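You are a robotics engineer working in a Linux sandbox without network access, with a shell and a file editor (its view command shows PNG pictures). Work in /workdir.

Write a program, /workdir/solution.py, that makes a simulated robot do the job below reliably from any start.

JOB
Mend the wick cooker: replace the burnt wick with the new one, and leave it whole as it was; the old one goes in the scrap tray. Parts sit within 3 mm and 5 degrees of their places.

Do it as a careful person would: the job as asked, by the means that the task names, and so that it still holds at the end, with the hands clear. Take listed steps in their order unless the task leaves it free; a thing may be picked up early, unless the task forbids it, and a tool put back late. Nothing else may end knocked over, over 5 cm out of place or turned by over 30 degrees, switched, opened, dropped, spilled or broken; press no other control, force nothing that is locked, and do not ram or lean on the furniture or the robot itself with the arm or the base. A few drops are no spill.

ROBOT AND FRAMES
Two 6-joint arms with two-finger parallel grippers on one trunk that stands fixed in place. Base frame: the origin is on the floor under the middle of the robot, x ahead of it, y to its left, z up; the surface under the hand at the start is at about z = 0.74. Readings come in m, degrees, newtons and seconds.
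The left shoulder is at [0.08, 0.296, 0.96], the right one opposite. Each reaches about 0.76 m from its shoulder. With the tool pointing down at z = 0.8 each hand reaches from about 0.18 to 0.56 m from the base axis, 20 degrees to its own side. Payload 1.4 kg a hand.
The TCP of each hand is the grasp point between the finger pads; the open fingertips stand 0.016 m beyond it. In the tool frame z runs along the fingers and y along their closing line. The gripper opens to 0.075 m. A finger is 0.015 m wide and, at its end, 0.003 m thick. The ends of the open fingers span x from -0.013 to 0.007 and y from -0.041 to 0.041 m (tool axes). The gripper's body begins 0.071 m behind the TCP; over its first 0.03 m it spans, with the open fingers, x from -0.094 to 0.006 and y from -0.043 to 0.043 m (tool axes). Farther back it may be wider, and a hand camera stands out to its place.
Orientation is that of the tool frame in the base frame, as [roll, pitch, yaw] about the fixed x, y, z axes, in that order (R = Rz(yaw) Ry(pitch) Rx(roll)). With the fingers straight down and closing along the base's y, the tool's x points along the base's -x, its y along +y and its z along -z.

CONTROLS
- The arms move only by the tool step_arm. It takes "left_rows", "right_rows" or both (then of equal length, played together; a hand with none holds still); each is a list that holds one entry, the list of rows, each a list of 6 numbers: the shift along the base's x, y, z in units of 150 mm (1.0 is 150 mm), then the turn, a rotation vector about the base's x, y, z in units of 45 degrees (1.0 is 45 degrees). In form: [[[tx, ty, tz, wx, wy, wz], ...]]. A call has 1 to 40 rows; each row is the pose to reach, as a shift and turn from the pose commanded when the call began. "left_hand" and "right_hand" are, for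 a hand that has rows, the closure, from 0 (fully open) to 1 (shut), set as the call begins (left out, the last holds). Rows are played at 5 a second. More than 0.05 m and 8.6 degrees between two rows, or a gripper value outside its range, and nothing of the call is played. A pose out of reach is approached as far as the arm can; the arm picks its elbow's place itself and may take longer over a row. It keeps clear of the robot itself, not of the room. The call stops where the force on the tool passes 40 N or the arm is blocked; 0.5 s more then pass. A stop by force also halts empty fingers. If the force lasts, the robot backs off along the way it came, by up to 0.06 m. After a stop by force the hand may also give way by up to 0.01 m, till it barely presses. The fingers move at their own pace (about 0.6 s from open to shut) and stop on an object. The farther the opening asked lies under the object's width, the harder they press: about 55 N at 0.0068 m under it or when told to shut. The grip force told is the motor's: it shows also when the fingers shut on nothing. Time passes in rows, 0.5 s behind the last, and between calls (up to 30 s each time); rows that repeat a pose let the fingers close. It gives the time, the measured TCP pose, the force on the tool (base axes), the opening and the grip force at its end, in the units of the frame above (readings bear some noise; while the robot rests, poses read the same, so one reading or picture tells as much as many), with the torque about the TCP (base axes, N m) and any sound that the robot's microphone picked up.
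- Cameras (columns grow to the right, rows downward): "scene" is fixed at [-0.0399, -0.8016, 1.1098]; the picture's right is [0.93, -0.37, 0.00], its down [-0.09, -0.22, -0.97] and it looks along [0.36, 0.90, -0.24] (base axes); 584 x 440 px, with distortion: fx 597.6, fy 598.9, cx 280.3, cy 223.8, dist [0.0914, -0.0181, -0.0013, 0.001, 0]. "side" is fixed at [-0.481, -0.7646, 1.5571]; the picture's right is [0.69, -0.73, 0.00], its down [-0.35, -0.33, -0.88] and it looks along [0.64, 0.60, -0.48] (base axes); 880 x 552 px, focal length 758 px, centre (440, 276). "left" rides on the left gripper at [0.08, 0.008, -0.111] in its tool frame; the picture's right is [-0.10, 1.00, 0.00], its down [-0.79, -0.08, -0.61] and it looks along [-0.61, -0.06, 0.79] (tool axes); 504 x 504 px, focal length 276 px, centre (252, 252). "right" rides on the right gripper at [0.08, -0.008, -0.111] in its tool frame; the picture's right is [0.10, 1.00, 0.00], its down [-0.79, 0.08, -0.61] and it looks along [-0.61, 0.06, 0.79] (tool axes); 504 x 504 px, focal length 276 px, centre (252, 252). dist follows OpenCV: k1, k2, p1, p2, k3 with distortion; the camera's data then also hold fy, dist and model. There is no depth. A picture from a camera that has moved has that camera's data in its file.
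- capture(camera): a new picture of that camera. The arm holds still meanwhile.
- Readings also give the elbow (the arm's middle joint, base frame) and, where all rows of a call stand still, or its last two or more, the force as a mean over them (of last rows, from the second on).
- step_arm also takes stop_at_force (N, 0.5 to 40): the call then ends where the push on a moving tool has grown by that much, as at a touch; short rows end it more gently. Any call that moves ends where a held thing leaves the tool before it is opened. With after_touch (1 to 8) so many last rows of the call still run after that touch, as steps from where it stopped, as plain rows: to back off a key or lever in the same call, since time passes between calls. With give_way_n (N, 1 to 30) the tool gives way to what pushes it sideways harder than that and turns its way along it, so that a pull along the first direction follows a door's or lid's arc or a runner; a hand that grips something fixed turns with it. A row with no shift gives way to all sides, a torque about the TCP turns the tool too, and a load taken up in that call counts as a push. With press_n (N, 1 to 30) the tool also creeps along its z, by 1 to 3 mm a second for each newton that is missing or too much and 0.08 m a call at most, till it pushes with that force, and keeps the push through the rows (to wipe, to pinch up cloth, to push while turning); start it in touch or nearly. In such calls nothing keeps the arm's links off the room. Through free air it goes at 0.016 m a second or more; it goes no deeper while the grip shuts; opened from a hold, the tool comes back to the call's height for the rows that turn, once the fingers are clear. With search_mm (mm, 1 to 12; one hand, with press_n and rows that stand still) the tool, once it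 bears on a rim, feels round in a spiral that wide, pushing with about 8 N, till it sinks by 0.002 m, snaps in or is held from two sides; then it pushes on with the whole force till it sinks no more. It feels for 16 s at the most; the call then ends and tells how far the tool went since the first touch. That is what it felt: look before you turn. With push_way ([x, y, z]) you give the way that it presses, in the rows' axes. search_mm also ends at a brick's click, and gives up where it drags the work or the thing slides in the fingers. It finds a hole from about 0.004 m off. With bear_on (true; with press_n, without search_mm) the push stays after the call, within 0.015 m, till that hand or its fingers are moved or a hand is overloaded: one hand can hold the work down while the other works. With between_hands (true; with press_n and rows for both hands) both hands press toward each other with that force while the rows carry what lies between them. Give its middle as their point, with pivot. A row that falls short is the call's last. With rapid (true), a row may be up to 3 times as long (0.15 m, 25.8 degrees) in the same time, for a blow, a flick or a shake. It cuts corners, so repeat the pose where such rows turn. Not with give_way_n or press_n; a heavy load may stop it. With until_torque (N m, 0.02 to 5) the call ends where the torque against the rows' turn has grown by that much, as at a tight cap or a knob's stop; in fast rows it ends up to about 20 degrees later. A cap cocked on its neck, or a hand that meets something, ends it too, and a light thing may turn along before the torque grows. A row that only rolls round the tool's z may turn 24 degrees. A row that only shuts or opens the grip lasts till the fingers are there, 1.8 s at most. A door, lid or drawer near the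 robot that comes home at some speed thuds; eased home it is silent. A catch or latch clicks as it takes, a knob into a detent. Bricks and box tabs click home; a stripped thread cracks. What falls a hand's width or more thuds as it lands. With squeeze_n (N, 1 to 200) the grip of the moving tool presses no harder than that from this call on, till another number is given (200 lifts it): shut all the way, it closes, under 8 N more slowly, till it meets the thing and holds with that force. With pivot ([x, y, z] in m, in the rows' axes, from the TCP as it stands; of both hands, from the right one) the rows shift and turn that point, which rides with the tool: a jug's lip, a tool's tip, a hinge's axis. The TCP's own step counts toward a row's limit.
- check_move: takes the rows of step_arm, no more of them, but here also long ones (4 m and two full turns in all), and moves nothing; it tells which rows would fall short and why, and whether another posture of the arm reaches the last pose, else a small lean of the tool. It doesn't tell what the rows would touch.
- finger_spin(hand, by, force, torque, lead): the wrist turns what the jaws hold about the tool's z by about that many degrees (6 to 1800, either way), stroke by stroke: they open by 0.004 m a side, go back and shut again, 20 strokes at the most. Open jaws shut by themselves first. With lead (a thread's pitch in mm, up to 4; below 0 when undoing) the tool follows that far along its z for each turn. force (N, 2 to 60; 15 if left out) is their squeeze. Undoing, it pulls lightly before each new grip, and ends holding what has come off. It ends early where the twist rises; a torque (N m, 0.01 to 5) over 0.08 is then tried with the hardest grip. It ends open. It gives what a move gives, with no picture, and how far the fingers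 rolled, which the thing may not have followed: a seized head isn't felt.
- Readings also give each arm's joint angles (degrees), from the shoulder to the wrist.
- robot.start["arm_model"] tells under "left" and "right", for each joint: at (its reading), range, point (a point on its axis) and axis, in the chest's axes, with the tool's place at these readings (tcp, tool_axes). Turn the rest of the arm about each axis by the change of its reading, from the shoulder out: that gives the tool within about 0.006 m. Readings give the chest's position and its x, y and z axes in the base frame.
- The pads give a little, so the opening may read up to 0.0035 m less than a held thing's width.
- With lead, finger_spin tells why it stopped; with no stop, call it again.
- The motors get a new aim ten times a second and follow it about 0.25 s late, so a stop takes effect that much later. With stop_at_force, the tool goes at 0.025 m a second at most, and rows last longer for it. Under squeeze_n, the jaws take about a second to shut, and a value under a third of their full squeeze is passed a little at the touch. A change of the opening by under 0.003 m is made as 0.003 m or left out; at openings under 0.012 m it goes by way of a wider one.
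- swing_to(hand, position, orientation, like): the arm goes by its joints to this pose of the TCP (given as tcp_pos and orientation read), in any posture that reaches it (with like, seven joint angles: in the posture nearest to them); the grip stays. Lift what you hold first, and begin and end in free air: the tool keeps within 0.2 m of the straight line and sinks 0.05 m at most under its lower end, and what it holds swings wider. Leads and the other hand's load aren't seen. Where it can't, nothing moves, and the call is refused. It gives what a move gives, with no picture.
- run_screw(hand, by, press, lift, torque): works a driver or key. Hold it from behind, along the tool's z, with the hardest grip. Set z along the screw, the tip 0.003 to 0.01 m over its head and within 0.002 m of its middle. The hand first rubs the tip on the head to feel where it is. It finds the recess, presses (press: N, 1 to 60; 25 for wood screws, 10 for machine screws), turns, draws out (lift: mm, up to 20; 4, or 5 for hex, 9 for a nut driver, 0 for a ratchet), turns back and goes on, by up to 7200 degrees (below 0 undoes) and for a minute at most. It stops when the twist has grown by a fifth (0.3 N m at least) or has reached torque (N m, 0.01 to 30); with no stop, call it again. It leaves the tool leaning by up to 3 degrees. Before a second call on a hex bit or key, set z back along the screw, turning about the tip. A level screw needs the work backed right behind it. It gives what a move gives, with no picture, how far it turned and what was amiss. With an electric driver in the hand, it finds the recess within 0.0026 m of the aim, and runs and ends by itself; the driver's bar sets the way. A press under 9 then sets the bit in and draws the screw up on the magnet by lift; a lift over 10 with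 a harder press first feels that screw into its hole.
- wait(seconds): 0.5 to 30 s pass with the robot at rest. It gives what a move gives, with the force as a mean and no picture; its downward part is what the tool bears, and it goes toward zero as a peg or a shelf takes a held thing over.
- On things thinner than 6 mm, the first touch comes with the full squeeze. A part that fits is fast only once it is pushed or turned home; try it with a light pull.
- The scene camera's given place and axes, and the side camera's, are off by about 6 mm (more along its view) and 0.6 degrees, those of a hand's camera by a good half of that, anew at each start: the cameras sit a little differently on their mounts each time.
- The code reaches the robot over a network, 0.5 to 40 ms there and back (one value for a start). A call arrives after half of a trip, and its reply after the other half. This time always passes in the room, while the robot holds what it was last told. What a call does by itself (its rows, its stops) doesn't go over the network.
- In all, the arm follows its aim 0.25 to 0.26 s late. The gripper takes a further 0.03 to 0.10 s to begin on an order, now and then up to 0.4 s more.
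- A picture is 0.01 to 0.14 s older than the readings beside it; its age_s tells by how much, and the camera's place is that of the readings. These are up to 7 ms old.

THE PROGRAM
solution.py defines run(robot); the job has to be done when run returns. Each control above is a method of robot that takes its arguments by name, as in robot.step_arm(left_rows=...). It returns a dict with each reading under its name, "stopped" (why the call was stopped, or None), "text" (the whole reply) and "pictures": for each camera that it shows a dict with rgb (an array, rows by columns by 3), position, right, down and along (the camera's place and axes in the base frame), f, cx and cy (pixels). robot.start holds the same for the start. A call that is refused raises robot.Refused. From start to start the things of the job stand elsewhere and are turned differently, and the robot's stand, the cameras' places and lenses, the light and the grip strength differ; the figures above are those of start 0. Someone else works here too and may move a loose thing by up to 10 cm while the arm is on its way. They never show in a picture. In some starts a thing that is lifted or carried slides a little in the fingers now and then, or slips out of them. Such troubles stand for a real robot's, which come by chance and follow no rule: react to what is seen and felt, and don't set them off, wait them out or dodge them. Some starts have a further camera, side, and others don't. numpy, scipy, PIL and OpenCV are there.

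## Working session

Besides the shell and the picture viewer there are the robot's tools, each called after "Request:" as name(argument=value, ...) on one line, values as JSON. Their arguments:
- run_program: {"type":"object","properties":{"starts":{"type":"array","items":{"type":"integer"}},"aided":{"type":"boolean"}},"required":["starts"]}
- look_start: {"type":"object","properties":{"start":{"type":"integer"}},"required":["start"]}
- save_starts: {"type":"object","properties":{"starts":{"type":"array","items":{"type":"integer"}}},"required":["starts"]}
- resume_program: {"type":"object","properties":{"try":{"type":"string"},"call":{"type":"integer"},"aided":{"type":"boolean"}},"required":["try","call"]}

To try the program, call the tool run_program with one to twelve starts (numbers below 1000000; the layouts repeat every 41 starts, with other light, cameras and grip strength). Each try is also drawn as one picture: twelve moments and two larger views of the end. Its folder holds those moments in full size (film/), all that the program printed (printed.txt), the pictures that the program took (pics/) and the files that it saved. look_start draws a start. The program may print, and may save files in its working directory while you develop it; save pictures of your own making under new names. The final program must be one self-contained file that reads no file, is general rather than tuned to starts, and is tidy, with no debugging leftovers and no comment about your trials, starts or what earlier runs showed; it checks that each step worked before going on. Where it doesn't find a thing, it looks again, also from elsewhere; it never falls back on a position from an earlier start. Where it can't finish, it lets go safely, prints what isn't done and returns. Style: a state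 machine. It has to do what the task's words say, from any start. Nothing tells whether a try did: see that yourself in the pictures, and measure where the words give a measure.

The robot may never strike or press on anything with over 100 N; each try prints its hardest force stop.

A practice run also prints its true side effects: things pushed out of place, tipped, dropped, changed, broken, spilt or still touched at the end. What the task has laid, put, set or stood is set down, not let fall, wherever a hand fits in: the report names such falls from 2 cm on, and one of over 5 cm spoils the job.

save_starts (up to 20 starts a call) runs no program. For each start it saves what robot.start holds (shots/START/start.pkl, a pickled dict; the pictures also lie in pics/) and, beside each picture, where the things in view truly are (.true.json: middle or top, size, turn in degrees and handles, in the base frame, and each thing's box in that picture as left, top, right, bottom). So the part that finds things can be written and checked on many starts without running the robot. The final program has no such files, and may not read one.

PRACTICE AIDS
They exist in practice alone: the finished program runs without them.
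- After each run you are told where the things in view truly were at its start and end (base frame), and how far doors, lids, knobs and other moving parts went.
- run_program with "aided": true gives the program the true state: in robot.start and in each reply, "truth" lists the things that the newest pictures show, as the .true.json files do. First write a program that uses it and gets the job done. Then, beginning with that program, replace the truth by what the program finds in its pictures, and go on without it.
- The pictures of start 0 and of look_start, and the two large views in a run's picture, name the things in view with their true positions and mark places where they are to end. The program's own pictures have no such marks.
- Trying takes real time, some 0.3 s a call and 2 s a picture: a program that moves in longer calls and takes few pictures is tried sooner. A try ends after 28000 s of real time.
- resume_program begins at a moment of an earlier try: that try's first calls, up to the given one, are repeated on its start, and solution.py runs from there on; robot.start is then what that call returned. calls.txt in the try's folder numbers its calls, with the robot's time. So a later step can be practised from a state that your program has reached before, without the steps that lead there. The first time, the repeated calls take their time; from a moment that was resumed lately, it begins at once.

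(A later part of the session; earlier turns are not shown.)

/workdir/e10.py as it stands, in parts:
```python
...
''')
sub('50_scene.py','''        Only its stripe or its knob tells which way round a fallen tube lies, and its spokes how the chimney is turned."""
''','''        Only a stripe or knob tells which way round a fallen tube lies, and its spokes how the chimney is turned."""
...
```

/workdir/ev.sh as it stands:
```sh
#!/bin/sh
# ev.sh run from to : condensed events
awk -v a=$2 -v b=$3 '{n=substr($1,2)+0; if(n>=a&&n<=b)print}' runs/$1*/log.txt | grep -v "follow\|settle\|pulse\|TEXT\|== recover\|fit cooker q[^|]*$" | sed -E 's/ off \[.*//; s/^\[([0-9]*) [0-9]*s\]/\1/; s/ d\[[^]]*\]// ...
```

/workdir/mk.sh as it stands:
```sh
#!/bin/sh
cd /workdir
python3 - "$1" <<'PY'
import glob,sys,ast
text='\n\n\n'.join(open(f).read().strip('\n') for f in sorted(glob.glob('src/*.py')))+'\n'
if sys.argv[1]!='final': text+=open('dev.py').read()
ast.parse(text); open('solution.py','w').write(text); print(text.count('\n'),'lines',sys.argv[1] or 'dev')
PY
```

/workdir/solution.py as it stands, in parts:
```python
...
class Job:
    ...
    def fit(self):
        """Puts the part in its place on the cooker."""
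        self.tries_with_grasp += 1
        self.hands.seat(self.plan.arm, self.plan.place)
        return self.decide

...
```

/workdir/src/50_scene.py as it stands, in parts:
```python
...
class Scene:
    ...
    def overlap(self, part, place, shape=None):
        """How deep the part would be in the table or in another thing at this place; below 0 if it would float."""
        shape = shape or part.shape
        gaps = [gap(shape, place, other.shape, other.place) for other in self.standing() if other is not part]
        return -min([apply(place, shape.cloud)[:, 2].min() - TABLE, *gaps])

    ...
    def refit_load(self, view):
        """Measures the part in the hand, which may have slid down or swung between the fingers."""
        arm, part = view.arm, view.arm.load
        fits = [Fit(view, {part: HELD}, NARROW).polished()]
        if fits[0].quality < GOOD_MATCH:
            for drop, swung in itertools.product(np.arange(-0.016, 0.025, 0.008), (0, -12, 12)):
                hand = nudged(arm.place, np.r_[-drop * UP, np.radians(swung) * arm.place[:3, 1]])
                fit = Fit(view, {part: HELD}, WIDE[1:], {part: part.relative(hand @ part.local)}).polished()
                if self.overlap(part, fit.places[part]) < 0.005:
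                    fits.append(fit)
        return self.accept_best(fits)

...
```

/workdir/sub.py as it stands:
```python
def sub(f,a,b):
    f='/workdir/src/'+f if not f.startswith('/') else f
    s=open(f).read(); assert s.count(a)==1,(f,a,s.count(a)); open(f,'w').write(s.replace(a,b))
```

```bash
cd /workdir && cp -r src old/src5 && python3 - <<'E'
from sub import sub
sub('50_scene.py',"""                if self.overlap(part, fit.places[part]) < 0.005:
                    fits.append(fit)""","""                if fit.merit > fits[0].merit and self.overlap(part, fit.places[part]) < 0.005:
                    fits.append(fit)""")
E
timeout 500 python3 t38.py | cut -c1-90; ./mk.sh final; grep -n -i 'debug\|_log\|pickle\|open(\|truth\|start [0-9]\|trial\|TODO' solution.py; awk 'length>120' solution.py | wc -l; python3 -m pyflakes solution.py 2>&1 | head
```

```text
017_start264 68 new wick q0 0.33 m0 0.32 | q 0.75 m 0.73 [ 2.  0.  4. -0. -1.  0.] 
017_start274 37 new wick q0 0.20 m0 0.19 | q 0.74 m 0.70 [ 5.  0.  9. -0.  0.  0.] 
019_start282 97 new wick q0 0.34 m0 0.32 | q 0.80 m 0.77 [ 2.  0.  7. -0. -1.  0.] 
019_start290 30 burnt wick q0 0.14 m0 0.13 | q 0.51 m 0.49 [ 3.  0.  6.  0. -0. -0.] 
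024_start295 38 new wick q0 0.13 m0 0.12 | q 0.81 m 0.77 [ 6.  0.  9. -0.  0.  0.] 
024_start295 66 pan support q0 0.25 m0 0.24 | q 0.76 m 0.73 [-1. -0.  3.  0. -4.  0.] 
024_start302 13 pan support q0 0.13 m0 0.12 | q 0.68 m 0.59 [14. -0. 17.  0.  2. -0.] 
024_start304 48 chimney q0 0.27 m0 0.24 | q 0.81 m 0.77 [ 6. -0.  9. -0.  1. -1.] 
025_start315 14 pan support q0 0.27 m0 0.26 | q 0.77 m 0.74 [-1.  0.  3.  0. -4.  0.] 
026_start319 29 burnt wick q0 0.29 m0 0.28 | q 0.70 m 0.67 [ 5. -0.  8.  0.  0.  0.] 
026_start321 38 new wick q0 0.35 m0 0.32 | q 0.87 m 0.84 [ 3. -0.  6.  0. -2. -0.] 
026_start323 93 new wick q0 0.44 m0 0.43 | q 0.83 m 0.80 [ 2. -0.  5.  0. -2.  0.] 
026_start328 69 new wick q0 0.36 m0 0.33 | q 0.62 m 0.61 [ 0. -4. -0.  0.  0.  0.] 
027_start332 21 chimney q0 0.26 m0 0.25 | q 0.74 m 0.69 [ 7.  0. 11. -1.  1. -2.] 
028_start340 31 none
028_start340 33 burnt wick q0 0.07 m0 0.05 | q 0.55 m 0.45 [  4.  -2.  16.   3. -11.  -2.]
028_start346 44 new wick q0 0.34 m0 0.32 | q 0.80 m 0.77 [ 2. -0.  5.  0. -1. -0.] 
2205 lines final
0
python3.13: No module named pyflakes
```

```bash
cd /workdir && cat src/10_geom.py src/20_shape.py src/40_chain.py
```

```text
# ---------------------------------------------------------------- geometry

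UP = np.array([0.0, 0.0, 1.0])


def rot(vector):
    return cv2.Rodrigues(np.asarray(vector, float))[0]


def rotvec(matrix):
    return Rotation.from_matrix(matrix[:3, :3]).as_rotvec()


def rot_z(degrees):
    return rot(UP * np.radians(degrees))


def unit(v):
    return v / np.maximum(np.linalg.norm(v, axis=-1, keepdims=True), 1e-12)


def squared(matrix):
    """The rotation nearest to the matrix."""
    u, _, vt = np.linalg.svd(np.asarray(matrix, float))
    return u @ vt


def pose(position=(0, 0, 0), rotation=None):
    T = np.eye(4)
    T[:3, 3] = position
    if rotation is not None:
        T[:3, :3] = rotation
    return T


def inverse(T):
    return pose(-T[:3, :3].T @ T[:3, 3], T[:3, :3].T)


def apply(T, points):
    return np.asarray(points, float) @ T[:3, :3].T + T[:3, 3]


def shifted(T, shift):
    return pose(T[:3, 3] + shift, T[:3, :3])


def nudged(T, step):
    """T shifted by step[:3] and turned about its own origin by step[3:], in the outer axes."""
    return pose(T[:3, 3] + step[:3], rot(step[3:]) @ T[:3, :3])


def difference(A, B):
    """The step that nudges B onto A."""
    return np.r_[A[:3, 3] - B[:3, 3], rotvec(A[:3, :3] @ B[:3, :3].T)]


def wrap(angle, period=360.0):
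    return (angle + period / 2) % period - period / 2


def bearing(v):
    return float(np.degrees(np.arctan2(v[1], v[0])))


def angle_between(a, b):
    return float(np.degrees(np.arctan2(np.linalg.norm(np.cross(a, b)), a @ b)))


def swing(a, b):
    """The shortest rotation that takes direction a to direction b."""
    return rot(unit(np.cross(a, b)) * np.radians(angle_between(a, b)))


def polar(radius, degrees, z=0.0):
    a = np.radians(degrees)
    return np.array([radius * np.cos(a), radius * np.sin(a), z])


def ring_points(radius, z, count=24):
    return np.array([polar(radius, 360 * k / count, z) for k in range(count)])


def box_corners(low, high):
    return np.array(list(itertools.product(*zip(low, high))), float)


def tool_rotation(heading, lean):
    """Fingers closing level, pointing down but leant forward by lean degrees toward the heading."""
    return rot_z(heading) @ rot([0, -np.radians(lean), 0]) @ np.diag([-1.0, 1.0, -1.0])


def heading_of(tool):
    return bearing(tool[:3, 1]) - 90


def lean_of(tool):
    return bearing(np.roll(rot_z(-heading_of(tool)) @ tool[:3, 2], 1) * [-1, 1, 1])


def righting(tool):
    """The turn that brings a hand which is rolled, or leans back or far forward, to an easy attitude."""
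    return rotvec(tool_rotation(heading_of(tool), np.clip(lean_of(tool), 10, 50)) @ tool[:3, :3].T)


def tilt_of(T):
    return angle_between(T[:3, 2], UP)


def turn_of(T):
    """How far a pose that is about upright is turned about the vertical."""
    return bearing([T[0, 0] + T[1, 1], T[1, 0] - T[0, 1]])


# ---------------------------------------------------------------- shapes

class Shape:
    """A rigid thing as its creases, its round walls (for outlines) and the solids that hide things."""

    SPACING = 0.003
    COARSE = 0.015
    SKIN = 0.0003

    def __init__(self):
        self.points, self.tangents = np.zeros((0, 3)), np.zeros((0, 3))
        self.walls, self.tubes, self.hulls = [], [], []
        self.cloud = np.zeros((0, 3))

    @property
    def middle(self):
        return self.cloud.mean(axis=0)

    def crease(self, points, tangents):
        self.points = np.vstack([self.points, points])
        self.tangents = np.vstack([self.tangents, np.broadcast_to(tangents, points.shape)])

    def line(self, a, b):
        a, b = np.asarray(a, float), np.asarray(b, float)
        n = max(1, round(np.linalg.norm(b - a) / self.SPACING))
        self.crease(a + np.outer((np.arange(n) + 0.5) / n, b - a), unit(b - a))

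    def circle(self, radius, z, frame=np.eye(4), sweep=2 * np.pi):
        n = max(8, round(sweep * radius / self.SPACING))
        a = sweep * (np.arange(n) + 0.5) / n
        self.crease(apply(frame, np.c_[radius * np.cos(a), radius * np.sin(a), np.full(n, z)]),
                    np.c_[-np.sin(a), np.cos(a), np.zeros(n)] @ frame[:3, :3].T)

    def wall(self, r0, z0, r1, z1, frame=np.eye(4), bore=0.0):
        """A cylinder or cone about the frame's z, solid down to the bore."""
        self.walls.append((frame, r0, z0, r1, z1, max(1, round((z1 - z0) / self.SPACING * 1.5))))
        self.tubes.append((inverse(frame), bore, min(r0, r1), z0, z1))
        for share in np.linspace(0, 1, 2 + int((z1 - z0) / self.COARSE)):
            radius = r0 + share * (r1 - r0)
            ring = ring_points(radius, z0 + share * (z1 - z0), 4 + int(6 * radius / self.COARSE))
            self.cloud = np.vstack([self.cloud, apply(frame, ring)])

    def tube(self, bore, radius, z0, z1, frame=np.eye(4)):
        self.wall(radius, z0, radius, z1, frame, bore)
        for r in (bore, radius):
            if r > 0:
                self.circle(r, z0, frame)
                self.circle(r, z1, frame)

    def hull(self, corners):
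        solid = ConvexHull(corners)
        self.hulls.append(np.unique(solid.equations.round(7), axis=0))
        for i, j in {pair for face in solid.simplices for pair in itertools.combinations(sorted(face), 2)}:
            a, b = solid.points[[i, j]]
            self.cloud = np.vstack([self.cloud, np.linspace(a, b, 2 + int(np.linalg.norm(b - a) / self.COARSE))])

    def box(self, low, high, frame=np.eye(4)):
        corners = apply(frame, box_corners(low, high))
        for i, j in itertools.combinations(range(8), 2):
            if i ^ j in (1, 2, 4):
                self.line(corners[i], corners[j])
        self.hull(corners)

    def edges(self, eye):
        """Points and tangents of all creases and of the outlines seen from the eye (own frame)."""
        points, tangents = [self.points], [self.tangents]
        for frame, r0, z0, r1, z1, n in self.walls:
            e = apply(inverse(frame), eye)
            cosine = (r0 + (e[2] - z0) * (r1 - r0) / (z1 - z0)) / max(np.hypot(e[0], e[1]), 1e-6)
            if abs(cosine) >= 1:
                continue
            along = (np.arange(n) + 0.5) / n
            for side in (-1, 1):
                angle = bearing(e) + side * np.degrees(np.arccos(cosine))
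                a, b = apply(frame, [polar(r0, angle, z0), polar(r1, angle, z1)])
                points.append(a + np.outer(along, b - a))
                tangents.append(np.tile(unit(b - a), (n, 1)))
        return np.vstack(points), np.vstack(tangents)

    def hides(self, eye, points):
        """Which of the points this shape hides from the eye (all in its own frame)."""
        hidden = np.zeros(len(points), bool)
        skin = self.SKIN
        with np.errstate(divide="ignore", invalid="ignore"):
            for frame, bore, radius, z0, z1 in self.tubes:
                e = apply(frame, eye)
                d = apply(frame, points) - e
                ta, tb = (z0 + skin - e[2]) / d[:, 2], (z1 - skin - e[2]) / d[:, 2]
                enter, leave = np.maximum(np.minimum(ta, tb), 0), np.minimum(np.maximum(ta, tb), 1)
                a = d[:, 0] ** 2 + d[:, 1] ** 2
                middle = -(d[:, :2] @ e[:2]) / a
                miss = e[:2] @ e[:2] - middle ** 2 * a
                half = np.sqrt(((radius - skin) ** 2 - miss) / a)
                enter, leave = np.maximum(enter, middle - half), np.minimum(leave, middle + half)
                hit = enter < leave
                if bore > 0:
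                    half = np.sqrt(((bore + skin) ** 2 - miss) / a)
                    hit &= ~((enter > middle - half) & (leave < middle + half))
                hidden |= hit
            for planes in self.hulls:
                outside = planes[:, :3] @ eye + planes[:, 3] + skin
                rate = (points - eye) @ planes[:, :3].T
                t = -outside / rate
                enter = np.where(rate < 0, t, 0).max(axis=1, initial=0)
                leave = np.where(rate >= 0, t, 1).min(axis=1, initial=1)
                hidden |= enter < leave
        return hidden

    def distance(self, points):
        """A lower bound of how far the nearest of the points (own frame) is from the solids."""
        nearest = np.inf
        for frame, bore, radius, z0, z1 in self.tubes:
            p = apply(frame, points)
            r = np.hypot(p[:, 0], p[:, 1])
            radial = np.maximum(r - radius, bore - r if bore > 0 else -1.0)
            axial = np.maximum(z0 - p[:, 2], p[:, 2] - z1)
            outside = np.hypot(np.maximum(radial, 0), np.maximum(axial, 0))
            nearest = min(nearest, (outside + np.minimum(np.maximum(radial, axial), 0)).min())
        for planes in self.hulls:
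            nearest = min(nearest, (points @ planes[:, :3].T + planes[:, 3]).max(axis=1).min())
        return nearest


def gap(shape, place, other, other_place, enough=0.04):
    """The room between two placed shapes, measured up to enough."""
    room = enough
    between = inverse(other_place) @ place
    for points, solid in ((apply(between, shape.cloud), other), (apply(inverse(between), other.cloud), shape)):
        near = ((points > solid.cloud.min(axis=0) - enough) & (points < solid.cloud.max(axis=0) + enough)).all(axis=1)
        if near.any():
            room = min(room, solid.distance(points[near]))
    return room
# ---------------------------------------------------------------- the arms

class Trouble(Exception):
    """A step didn't work."""


class Chain:
    """One arm's six joints, from the model that the robot reports."""

    def __init__(self, start, side):
        model = start["arm_model"][side]
        self.used = [i for i, (low, high) in enumerate(model["range"]) if high > low]
        chest = pose(start["chest position"], squared(start["chest axes"]).T)
        self.home = np.radians(np.array(model["at"])[self.used])
        self.limits = np.radians(np.array(model["range"])[self.used])
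        self.points = apply(chest, np.array(model["point"])[self.used])
        self.axes = unit(np.array(model["axis"])[self.used] @ chest[:3, :3].T)
        self.tool = chest @ pose(model["tcp"], squared(model["tool_axes"]).T)

    def forward(self, q):
        """The tool's pose and the Jacobian."""
        R, t = np.eye(3), np.zeros(3)
        axes, points = np.empty((6, 3)), np.empty((6, 3))
        for i in range(6):
            axes[i], points[i] = R @ self.axes[i], R @ self.points[i] + t
            R = R @ rot(self.axes[i] * (q[i] - self.home[i]))
            t = points[i] - R @ self.points[i]
        T = pose(t, R) @ self.tool
        return T, np.vstack([np.cross(axes, T[:3, 3] - points).T, axes.T])

    def solve(self, T, q):
        """Joint angles for the pose, sought from q, and by how much they miss it."""
        scale = np.array([1, 1, 1, 0.2, 0.2, 0.2])
        for _ in range(25):
            now, jacobian = self.forward(q)
            error = difference(T, now) * scale
            if np.abs(error).max() < 1e-5:
                break
            A = jacobian * scale[:, None]
            step = np.linalg.solve(A.T @ A + 2e-5 * np.eye(6), A.T @ error)
            q = np.clip(q + step * min(1.0, 0.5 / np.abs(step).max()), *self.limits.T)
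        return q, float(np.linalg.norm(error))

    def refine(self, T, q):
        """Joint angles that agree best with both the rounded joint readings and the pose reading."""
        now, jacobian = self.forward(q)
        weight = np.array([1, 1, 1, 0.1, 0.1, 0.1])
        A = np.vstack([jacobian * weight[:, None], 0.1 * np.eye(6)])
        return q + np.linalg.lstsq(A, np.r_[difference(T, now) * weight, np.zeros(6)], rcond=None)[0]
```

Request:
run_program(starts=[349,350,351,352,353,354,355,356,357,358,359,360])

```text
start 349: the program ran to its end; ended at 513 s after 279 calls; force stops 0; side effects: none; picture: runs/029_start349/film.png
truly, at the start (base frame, m): wick cooker middle [0.448, 0.078, 0.816], turned -145.0 degrees; new wick middle [0.49, -0.205, 0.765], turned -135.0 degrees; burner chimney middle [0.452, 0.072, 0.844], turned -145.0 degrees; pan support middle [0.452, 0.071, 0.897], turned -145.0 degrees; burnt wick middle [0.452, 0.072, 0.82], turned -145.0 degrees; stove scrap top [0.35, -0.23, 0.744], turned -90.0 degrees; scrap tray middle [0.35, -0.23, 0.754], turned -90.0 degrees
truly, at the end (base frame, m): wick cooker middle [0.448, 0.078, 0.816], turned -145.0 degrees; new wick middle [0.452, 0.073, 0.82], turned -104.0 degrees; burner chimney middle [0.453, 0.072, 0.844], turned -145.0 degrees; pan support middle [0.453, 0.071, 0.897], turned -145.0 degrees; burnt wick middle [0.351, -0.23, 0.769], turned -157.0 degrees; stove scrap top [0.35, -0.23, 0.744], turned -90.0 degrees; scrap tray middle [0.35, -0.23, 0.754], turned -90.0 degrees
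take: the left arm stopped in row 13 (left hand): the held thing left the tool; the commanded pose is now the measured one
take: the right arm stopped in row 10 (right hand): the held thing left the tool; the commanded pose is now the measured one
The cooker has its new wick and is whole again; the burnt wick is in the scrap tray.

start 350: the program ran to its end; ended at 398 s after 221 calls; force stops 0; side effects: none; picture: runs/029_start350/film.png
truly, at the start (base frame, m): wick cooker middle [0.367, 0.006, 0.816], turned -93.0 degrees; new wick middle [0.578, 0.115, 0.765], turned -131.0 degrees; burner chimney middle [0.375, 0.006, 0.844], turned -93.0 degrees; pan support middle [0.375, 0.006, 0.897], turned -93.0 degrees; burnt wick middle [0.375, 0.006, 0.82], turned -93.0 degrees; stove scrap top [0.35, -0.23, 0.744], turned -90.0 degrees; scrap tray middle [0.35, -0.23, 0.754], turned -90.0 degrees
truly, at the end (base frame, m): wick cooker middle [0.367, 0.006, 0.816], turned -93.0 degrees; new wick middle [0.374, 0.006, 0.82], turned -155.0 degrees; burner chimney middle [0.374, 0.006, 0.844], turned -93.0 degrees; pan support middle [0.375, 0.006, 0.897], turned -93.0 degrees; burnt wick middle [0.347, -0.23, 0.769], turned -104.0 degrees; stove scrap top [0.35, -0.23, 0.744], turned -90.0 degrees; scrap tray middle [0.35, -0.23, 0.754], turned -90.0 degrees
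The cooker has its new wick and is whole again; the burnt wick is in the scrap tray.

start 351: the program ran to its end; ended at 422 s after 236 calls; force stops 0; side effects: none; picture: runs/029_start351/film.png
truly, at the start (base frame, m): wick cooker middle [0.499, 0.167, 0.816], turned -119.0 degrees; new wick middle [0.644, -0.14, 0.765], turned 73.0 degrees; burner chimney middle [0.506, 0.164, 0.844], turned -119.0 degrees; pan support middle [0.506, 0.164, 0.897], turned -119.0 degrees; burnt wick middle [0.506, 0.164, 0.82], turned -119.0 degrees; stove scrap top [0.4, -0.18, 0.744], turned -90.0 degrees; scrap tray middle [0.4, -0.18, 0.754], turned -90.0 degrees
truly, at the end (base frame, m): wick cooker middle [0.499, 0.167, 0.816], turned -119.0 degrees; new wick middle [0.506, 0.163, 0.82], turned 137.0 degrees; burner chimney middle [0.507, 0.164, 0.844], turned -119.0 degrees; pan support middle [0.506, 0.163, 0.897], turned -119.0 degrees; burnt wick middle [0.402, -0.179, 0.769], turned -176.0 degrees; stove scrap top [0.4, -0.18, 0.744], turned -90.0 degrees; scrap tray middle [0.4, -0.18, 0.754], turned -90.0 degrees
The cooker has its new wick and is whole again; the burnt wick is in the scrap tray.

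start 352: the program ran to its end; ended at 452 s after 252 calls; force stops 0; side effects: none; picture: runs/029_start352/film.png
truly, at the start (base frame, m): wick cooker middle [0.509, 0.103, 0.816], turned -50.0 degrees; new wick middle [0.636, -0.171, 0.765], turned -2.0 degrees; burner chimney middle [0.514, 0.108, 0.844], turned -50.0 degrees; pan support middle [0.515, 0.108, 0.897], turned -50.0 degrees; burnt wick middle [0.514, 0.108, 0.82], turned -50.0 degrees; stove scrap top [0.4, -0.13, 0.744], turned -90.0 degrees; scrap tray middle [0.4, -0.13, 0.754], turned -90.0 degrees
truly, at the end (base frame, m): wick cooker middle [0.509, 0.103, 0.816], turned -50.0 degrees; new wick middle [0.515, 0.108, 0.82], turned 36.0 degrees; burner chimney middle [0.514, 0.108, 0.844], turned -50.0 degrees; pan support middle [0.516, 0.108, 0.897], turned -50.0 degrees; burnt wick middle [0.401, -0.13, 0.769], turned -58.0 degrees; stove scrap top [0.4, -0.13, 0.744], turned -90.0 degrees
The cooker has its new wick and is whole again; the burnt wick is in the scrap tray.

start 353: the program ran to its end; ended at 379 s after 210 calls; force stops 0; side effects: none; picture: runs/029_start353/film.png
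truly, at the start (base frame, m): wick cooker middle [0.428, 0.073, 0.816], turned -112.0 degrees; new wick middle [0.619, -0.179, 0.765], turned 61.0 degrees; burner chimney middle [0.435, 0.071, 0.844], turned -112.0 degrees; pan support middle [0.436, 0.07, 0.897], turned -112.0 degrees; burnt wick middle [0.435, 0.071, 0.82], turned -112.0 degrees; stove scrap top [0.4, -0.18, 0.744], turned -90.0 degrees; scrap tray middle [0.4, -0.18, 0.754], turned -90.0 degrees
truly, at the end (base frame, m): wick cooker middle [0.428, 0.073, 0.816], turned -112.0 degrees; new wick middle [0.436, 0.071, 0.82], turned 118.0 degrees; burner chimney middle [0.435, 0.071, 0.844], turned -112.0 degrees; pan support middle [0.436, 0.071, 0.897], turned -112.0 degrees; burnt wick middle [0.4, -0.18, 0.769], turned -153.0 degrees; stove scrap top [0.4, -0.18, 0.744], turned -90.0 degrees; scrap tray middle [0.4, -0.18, 0.754], turned -90.0 degrees
The cooker has its new wick and is whole again; the burnt wick is in the scrap tray.

start 354: the program ran to its end; ended at 125 s after 69 calls; force stops 0; side effects: none; picture: runs/029_start354/film.png
truly, at the start (base frame, m): wick cooker middle [0.446, 0.189, 0.816], turned -58.0 degrees; new wick middle [0.588, -0.174, 0.765], turned -84.0 degrees; burner chimney middle [0.452, 0.193, 0.844], turned -58.0 degrees; pan support middle [0.453, 0.193, 0.897], turned -58.0 degrees; burnt wick middle [0.452, 0.193, 0.82], turned -58.0 degrees; stove scrap top [0.35, -0.13, 0.744], turned -90.0 degrees; scrap tray middle [0.35, -0.13, 0.754], turned -90.0 degrees
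truly, at the end (base frame, m): wick cooker middle [0.446, 0.189, 0.816], turned -58.0 degrees; new wick middle [0.588, -0.174, 0.765], turned -84.0 degrees; burner chimney middle [0.452, 0.193, 0.844], turned -58.0 degrees; pan support middle [0.453, 0.193, 0.897], turned -58.0 degrees; burnt wick middle [0.452, 0.193, 0.82], turned -58.0 degrees; stove scrap top [0.35, -0.13, 0.744], turned -90.0 degrees
reconsider: there is no way to move the pan support
reconsider: there is no way to move the pan support
reconsider: there is no way to move the pan support
reconsider: there is no way to move the pan support
Not done: the burnt wick isn't in its place; the new wick isn't in its place; the cooker still has its burnt wick

start 355: the program ran to its end; ended at 427 s after 248 calls; force stops 0; side effects: none; picture: runs/029_start355/film.png
truly, at the start (base frame, m): wick cooker middle [0.444, 0.143, 0.816], turned -39.0 degrees; new wick middle [0.52, -0.148, 0.765], turned -173.0 degrees; burner chimney middle [0.449, 0.148, 0.844], turned -39.0 degrees; pan support middle [0.449, 0.149, 0.897], turned -39.0 degrees; burnt wick middle [0.449, 0.148, 0.82], turned -39.0 degrees; stove scrap top [0.4, -0.18, 0.744], turned -90.0 degrees; scrap tray middle [0.4, -0.18, 0.754], turned -90.0 degrees
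truly, at the end (base frame, m): wick cooker middle [0.444, 0.143, 0.816], turned -39.0 degrees; new wick middle [0.449, 0.148, 0.82], turned -142.0 degrees; burner chimney middle [0.449, 0.148, 0.844], turned -39.0 degrees; pan support middle [0.45, 0.149, 0.897], turned -39.0 degrees; burnt wick middle [0.399, -0.182, 0.769], turned -52.0 degrees; stove scrap top [0.4, -0.18, 0.744], turned -90.0 degrees; scrap tray middle [0.4, -0.18, 0.754], turned -90.0 degrees
The cooker has its new wick and is whole again; the burnt wick is in the scrap tray.

start 356: the program ran to its end; ended at 396 s after 220 calls; force stops 0; side effects: none; picture: runs/029_start356/film.png
truly, at the start (base frame, m): wick cooker middle [0.344, 0.127, 0.816], turned -49.0 degrees; new wick middle [0.475, -0.167, 0.765], turned 81.0 degrees; burner chimney middle [0.349, 0.132, 0.844], turned -49.0 degrees; pan support middle [0.35, 0.133, 0.897], turned -49.0 degrees; burnt wick middle [0.349, 0.132, 0.82], turned -49.0 degrees; stove scrap top [0.3, -0.18, 0.744], turned -90.0 degrees; scrap tray middle [0.3, -0.18, 0.754], turned -90.0 degrees
truly, at the end (base frame, m): wick cooker middle [0.344, 0.127, 0.816], turned -49.0 degrees; new wick middle [0.35, 0.133, 0.82], turned 130.0 degrees; burner chimney middle [0.349, 0.132, 0.844], turned -49.0 degrees; pan support middle [0.35, 0.134, 0.897], turned -49.0 degrees; burnt wick middle [0.299, -0.179, 0.769], turned -62.0 degrees; stove scrap top [0.3, -0.18, 0.744], turned -90.0 degrees; scrap tray middle [0.3, -0.18, 0.754], turned -90.0 degrees
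take: the new wick isn't where it was
The cooker has its new wick and is whole again; the burnt wick is in the scrap tray.

start 357: the program ran to its end; ended at 447 s after 252 calls; force stops 0; side effects: none; picture: runs/029_start357/film.png
truly, at the start (base frame, m): wick cooker middle [0.48, 0.167, 0.816], turned -129.0 degrees; new wick middle [0.625, -0.061, 0.765], turned -176.0 degrees; burner chimney middle [0.486, 0.163, 0.844], turned -129.0 degrees; pan support middle [0.487, 0.162, 0.897], turned -129.0 degrees; burnt wick middle [0.486, 0.163, 0.82], turned -129.0 degrees; stove scrap top [0.4, -0.18, 0.744], turned -90.0 degrees; scrap tray middle [0.4, -0.18, 0.754], turned -90.0 degrees
truly, at the end (base frame, m): wick cooker middle [0.48, 0.167, 0.816], turned -129.0 degrees; new wick middle [0.487, 0.162, 0.82], turned -167.0 degrees; burner chimney middle [0.487, 0.162, 0.844], turned -129.0 degrees; pan support middle [0.487, 0.163, 0.897], turned -128.0 degrees; burnt wick middle [0.4, -0.182, 0.769], turned -165.0 degrees; stove scrap top [0.4, -0.18, 0.744], turned -90.0 degrees; scrap tray middle [0.4, -0.18, 0.754], turned -90.0 degrees
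take: the new wick isn't where it was
The cooker has its new wick and is whole again; the burnt wick is in the scrap tray.

start 358: the program ran to its end; ended at 451 s after 251 calls; force stops 0; side effects: none; picture: runs/029_start358/film.png
truly, at the start (base frame, m): wick cooker middle [0.498, 0.172, 0.816], turned -82.0 degrees; new wick middle [0.568, -0.121, 0.765], turned -50.0 degrees; burner chimney middle [0.505, 0.173, 0.844], turned -82.0 degrees; pan support middle [0.506, 0.173, 0.897], turned -82.0 degrees; burnt wick middle [0.505, 0.173, 0.82], turned -82.0 degrees; stove scrap top [0.4, -0.13, 0.744], turned -90.0 degrees; scrap tray middle [0.4, -0.13, 0.754], turned -90.0 degrees
truly, at the end (base frame, m): wick cooker middle [0.498, 0.172, 0.816], turned -82.0 degrees; new wick middle [0.505, 0.173, 0.82], turned -27.0 degrees; burner chimney middle [0.504, 0.172, 0.844], turned -83.0 degrees; pan support middle [0.506, 0.173, 0.897], turned -82.0 degrees; burnt wick middle [0.399, -0.132, 0.769], turned -116.0 degrees; stove scrap top [0.4, -0.13, 0.744], turned -90.0 degrees
The cooker has its new wick and is whole again; the burnt wick is in the scrap tray.

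start 359: the program ran to its end; ended at 473 s after 260 calls; force stops 0; side effects: none; picture: runs/029_start359/film.png
truly, at the start (base frame, m): wick cooker middle [0.466, 0.261, 0.816], turned -39.0 degrees; new wick middle [0.547, 0.009, 0.765], turned -40.0 degrees; burner chimney middle [0.471, 0.267, 0.844], turned -39.0 degrees; pan support middle [0.471, 0.267, 0.897], turned -39.0 degrees; burnt wick middle [0.471, 0.267, 0.82], turned -39.0 degrees; stove scrap top [0.4, -0.13, 0.744], turned -90.0 degrees; scrap tray middle [0.4, -0.13, 0.754], turned -90.0 degrees
truly, at the end (base frame, m): wick cooker middle [0.466, 0.261, 0.816], turned -39.0 degrees; new wick middle [0.47, 0.267, 0.82], turned -16.0 degrees; burner chimney middle [0.47, 0.268, 0.844], turned -39.0 degrees; pan support middle [0.47, 0.267, 0.897], turned -39.0 degrees; burnt wick middle [0.401, -0.13, 0.769], turned -106.0 degrees; stove scrap top [0.4, -0.13, 0.744], turned -90.0 degrees
take: the left arm stopped in row 7 (left hand): the held thing left the tool; the commanded pose is now the measured one
take: the left arm stopped in row 9 (left hand): the held thing left the tool; the commanded pose is now the measured one
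The cooker has its new wick and is whole again; the burnt wick is in the scrap tray.

start 360: the program ran to its end; ended at 387 s after 223 calls; force stops 0; side effects: none; picture: runs/029_start360/film.png
truly, at the start (base frame, m): wick cooker middle [0.369, 0.151, 0.816], turned -113.0 degrees; new wick middle [0.514, -0.206, 0.765], turned -84.0 degrees; burner chimney middle [0.375, 0.149, 0.844], turned -113.0 degrees; pan support middle [0.376, 0.148, 0.897], turned -113.0 degrees; burnt wick middle [0.375, 0.149, 0.82], turned -113.0 degrees; stove scrap top [0.25, -0.18, 0.744], turned -90.0 degrees; scrap tray middle [0.25, -0.18, 0.754], turned -90.0 degrees
truly, at the end (base frame, m): wick cooker middle [0.369, 0.151, 0.816], turned -113.0 degrees; new wick middle [0.376, 0.149, 0.82], turned -41.0 degrees; burner chimney middle [0.374, 0.149, 0.844], turned -113.0 degrees; pan support middle [0.376, 0.149, 0.897], turned -113.0 degrees; burnt wick middle [0.25, -0.177, 0.769], turned -136.0 degrees; stove scrap top [0.25, -0.18, 0.744], turned -90.0 degrees; scrap tray middle [0.25, -0.18, 0.754], turned -90.0 degrees
take: the new wick has been moved
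The cooker has its new wick and is whole again; the burnt wick is in the scrap tray.
```

```bash
cd /workdir && cp solution.py old/final_029.py && ./mk.sh
```

```text
2293 lines dev
```

Request:
run_program(starts=[354])

```text
start 354: the program ran to its end; ended at 437 s after 257 calls; force stops 0; side effects: none; picture: runs/030_start354/film.png
truly, at the start (base frame, m): wick cooker middle [0.446, 0.189, 0.816], turned -58.0 degrees; new wick middle [0.588, -0.174, 0.765], turned -84.0 degrees; burner chimney middle [0.452, 0.193, 0.844], turned -58.0 degrees; pan support middle [0.453, 0.193, 0.897], turned -58.0 degrees; burnt wick middle [0.452, 0.193, 0.82], turned -58.0 degrees; stove scrap top [0.35, -0.13, 0.744], turned -90.0 degrees; scrap tray middle [0.35, -0.13, 0.754], turned -90.0 degrees
truly, at the end (base frame, m): wick cooker middle [0.446, 0.189, 0.816], turned -58.0 degrees; new wick middle [0.453, 0.193, 0.82], turned -31.0 degrees; burner chimney middle [0.453, 0.192, 0.844], turned -58.0 degrees; pan support middle [0.453, 0.193, 0.897], turned -58.0 degrees; burnt wick middle [0.351, -0.131, 0.769], turned -120.0 degrees; stove scrap top [0.35, -0.13, 0.744], turned -90.0 degrees
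take: the new wick isn't where it was
The cooker has its new wick and is whole again; the burnt wick is in the scrap tray.
calls 257 looks 82 robot s 437.1 real s 534 cpu 29
```

View /workdir/runs/029_start354/film.png

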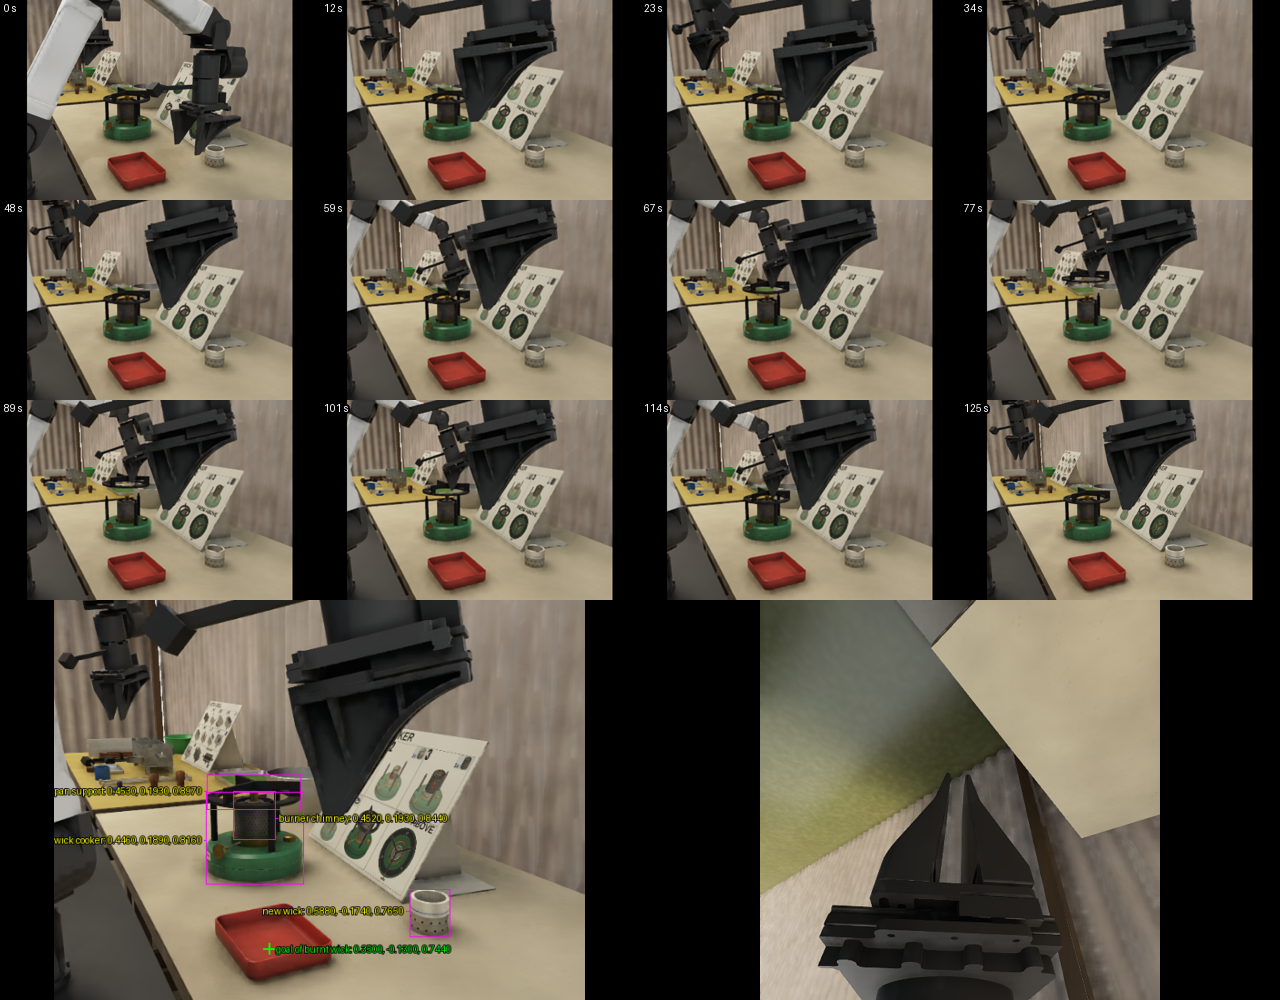

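```bash
cd /workdir && ./ev.sh 030_start354 0 60 200; ls runs/029_start354 runs/029_start354/pics | head -60; sed -n 20,50p runs/029_start354/calls.txt | cut -c1-200; cat runs/029_start354/pics/$(ls runs/029_start354/pics | grep json | tail -1) | head -c 900
```

```text
1 LOOK 0 left [308 245 1028]
1 mount 0.72 [3 4 -4 0 0 0]
4 LOOK 1 left [245 484 1029]
4 mount 0 [4 3 -4 0 -0 0]
5 LOOK 2 right [400 -302 883]
5 mount 0.79 [-0 2 2 -0 0 -0]
9 LOOK 3 right [243 -483 1029]
9 mount 0.72 [-0 2 2 -0 -0 -0]
10 grip l 0.01 -> 0.0097
12 LOOK 4 left [298 210 1027] :fit scrap tray q0.86 at[355 -118] 91.1 :fit new wick q0.65 at[593 -159] 0.0
14 LOOK 5 left [209 87 1029] :fit scrap tray q0.82 at[354 -120] 91 | new wick q0.68 at[594 -161] 0.0
16 LOOK 6 left [312 367 1029]
17 grip r 0.01 -> 0.0097
20 LOOK 7 right [261 -130 1031] :fit scrap tray q0.89 at[347 -124] 90 | new wick q0.66 at[586 -164] 0.0
22 LOOK 8 right [317 -277 1028] :fit scrap tray q0.86 at[345 -131] 90 | new wick q0.62 at[582 -173] 0.0
22 plan pan support left cost 2 lean 20 swing -0 to table [485 460 740]
22 == pick left pan support 
25 grip l 0.026 -> 0.0257
26 LOOK 9 left [461 192 960] :fit pan support q0.78 loc[-0 0 139] tilt0 turn0.0
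28 LOOK 10 left [469 192 939] :fit pan support q0.77 loc[-0 0 139] tilt0 turn-0.1
30 LOOK 11 left [469 193 907] :fit pan support q0.73 loc[-0 -0 139] tilt0 turn-0.0
31 grip l 0 -> 0.0067
32 LOOK 12 left [469 193 907] :fit pan support q0.75 REL[0 -0 140] tilt0 turn-0.3
35 LOOK 13 left [468 193 945] :fit pan support q0.78 REL[-1 -1 178] tilt0 turn-0.3
35 plan pan support left cost 1 lean 20 swing 0 to table [485 460 740]
35 == set_down left 
38 LOOK 14 left [501 466 802] :fit pan support q0.81 z35 tilt0.3
41 LOOK 15 left [504 467 769] :fit pan support q0.80 z1 tilt0.7
42 grip l 0.026 -> 0.0256
44 LOOK 16 left [504 467 822] :fit pan support q0.83 at[484 459] -9.4
44 plan chimney left cost 2 lean 20 swing 0 to table [290 100 740]
44 == pick left chimney 
47 grip l 0.03 -> 0.0295
48 LOOK 17 left [449 200 948] :fit chimney q0.84 loc[0 0 55] tilt0 turn0.0
50 LOOK 18 left [448 201 920] :fit chimney q0.82 loc[0 0 55] tilt0 turn-0.0
52 LOOK 19 left [448 201 896] :fit chimney q0.82 loc[0 0 55] tilt0 turn-0.1
53 grip l 0 -> 0.0149
54 LOOK 20 left [448 201 896] :fit chimney q0.82 REL[0 0 55] tilt0 turn-0.1
57 LOOK 21 left [448 201 972] :fit chimney q0.79 REL[-0 -1 131] tilt0 turn-0.2
57 plan chimney left cost 2 lean 21 swing -0 to table [290 100 740]
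57 == set_down left 
59 LOOK 22 left [288 102 876] :fit chimney q0.85 z35 tilt0.2
runs/029_start354:
calls.txt
film
film.png
pics
printed.txt
solution.py

runs/029_start354/pics:
000_left.json
000_left.png
000_right.json
000_right.png
000_scene.json
000_scene.png
000_side.json
000_side.png
001_left.json
001_left.png
005_left.json
005_left.png
006_right.json
006_right.png
011_right.json
011_right.png
015_left.json
015_left.png
018_left.json
018_left.png
021_left.json
021_left.png
027_right.json
027_right.png
029_right.json
029_right.png
035_left.json
035_left.png
037_left.json
037_left.png
041_left.json
041_left.png
043_left.json
043_left.png
047_left.json
047_left.png
049_left.json
049_left.png
053_left.json
053_left.png
056_left.json
056_left.png
058_left.json
058_left.png
20 39.4 s capture
21 43.1 s step_arm
22 43.1 s capture
23 47.5 s step_arm
24 51.9 s step_arm
25 53.4 s step_arm
26 53.4 s capture
27 55.6 s step_arm
28 55.6 s capture
29 58.3 s step_arm
30 59.4 s step_arm
31 59.4 s capture
32 61.9 s step_arm
33 61.9 s capture
34 63.8 s step_arm
35 66.5 s step_arm
36 66.5 s capture
37 69.2 s step_arm
38 69.2 s capture
39 72.0 s step_arm
40 74.7 s step_arm
41 74.7 s capture
42 77.4 s step_arm
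43 77.4 s capture
44 80.1 s step_arm
45 80.1 s capture
46 82.9 s step_arm
47 84.7 s step_arm
48 86.2 s step_arm
49 87.7 s step_arm
50 89.2 s step_arm
{"position": [0.3696, 0.2443, 1.0573], "right": [0.5222, 0.8527, -0.0157], "down": [0.4598, -0.266, 0.8472], "along": [0.7182, -0.4496, -0.5309], "f": 275.8, "cx": 252.0, "cy": 252.0, "age_s": 0.125}
```

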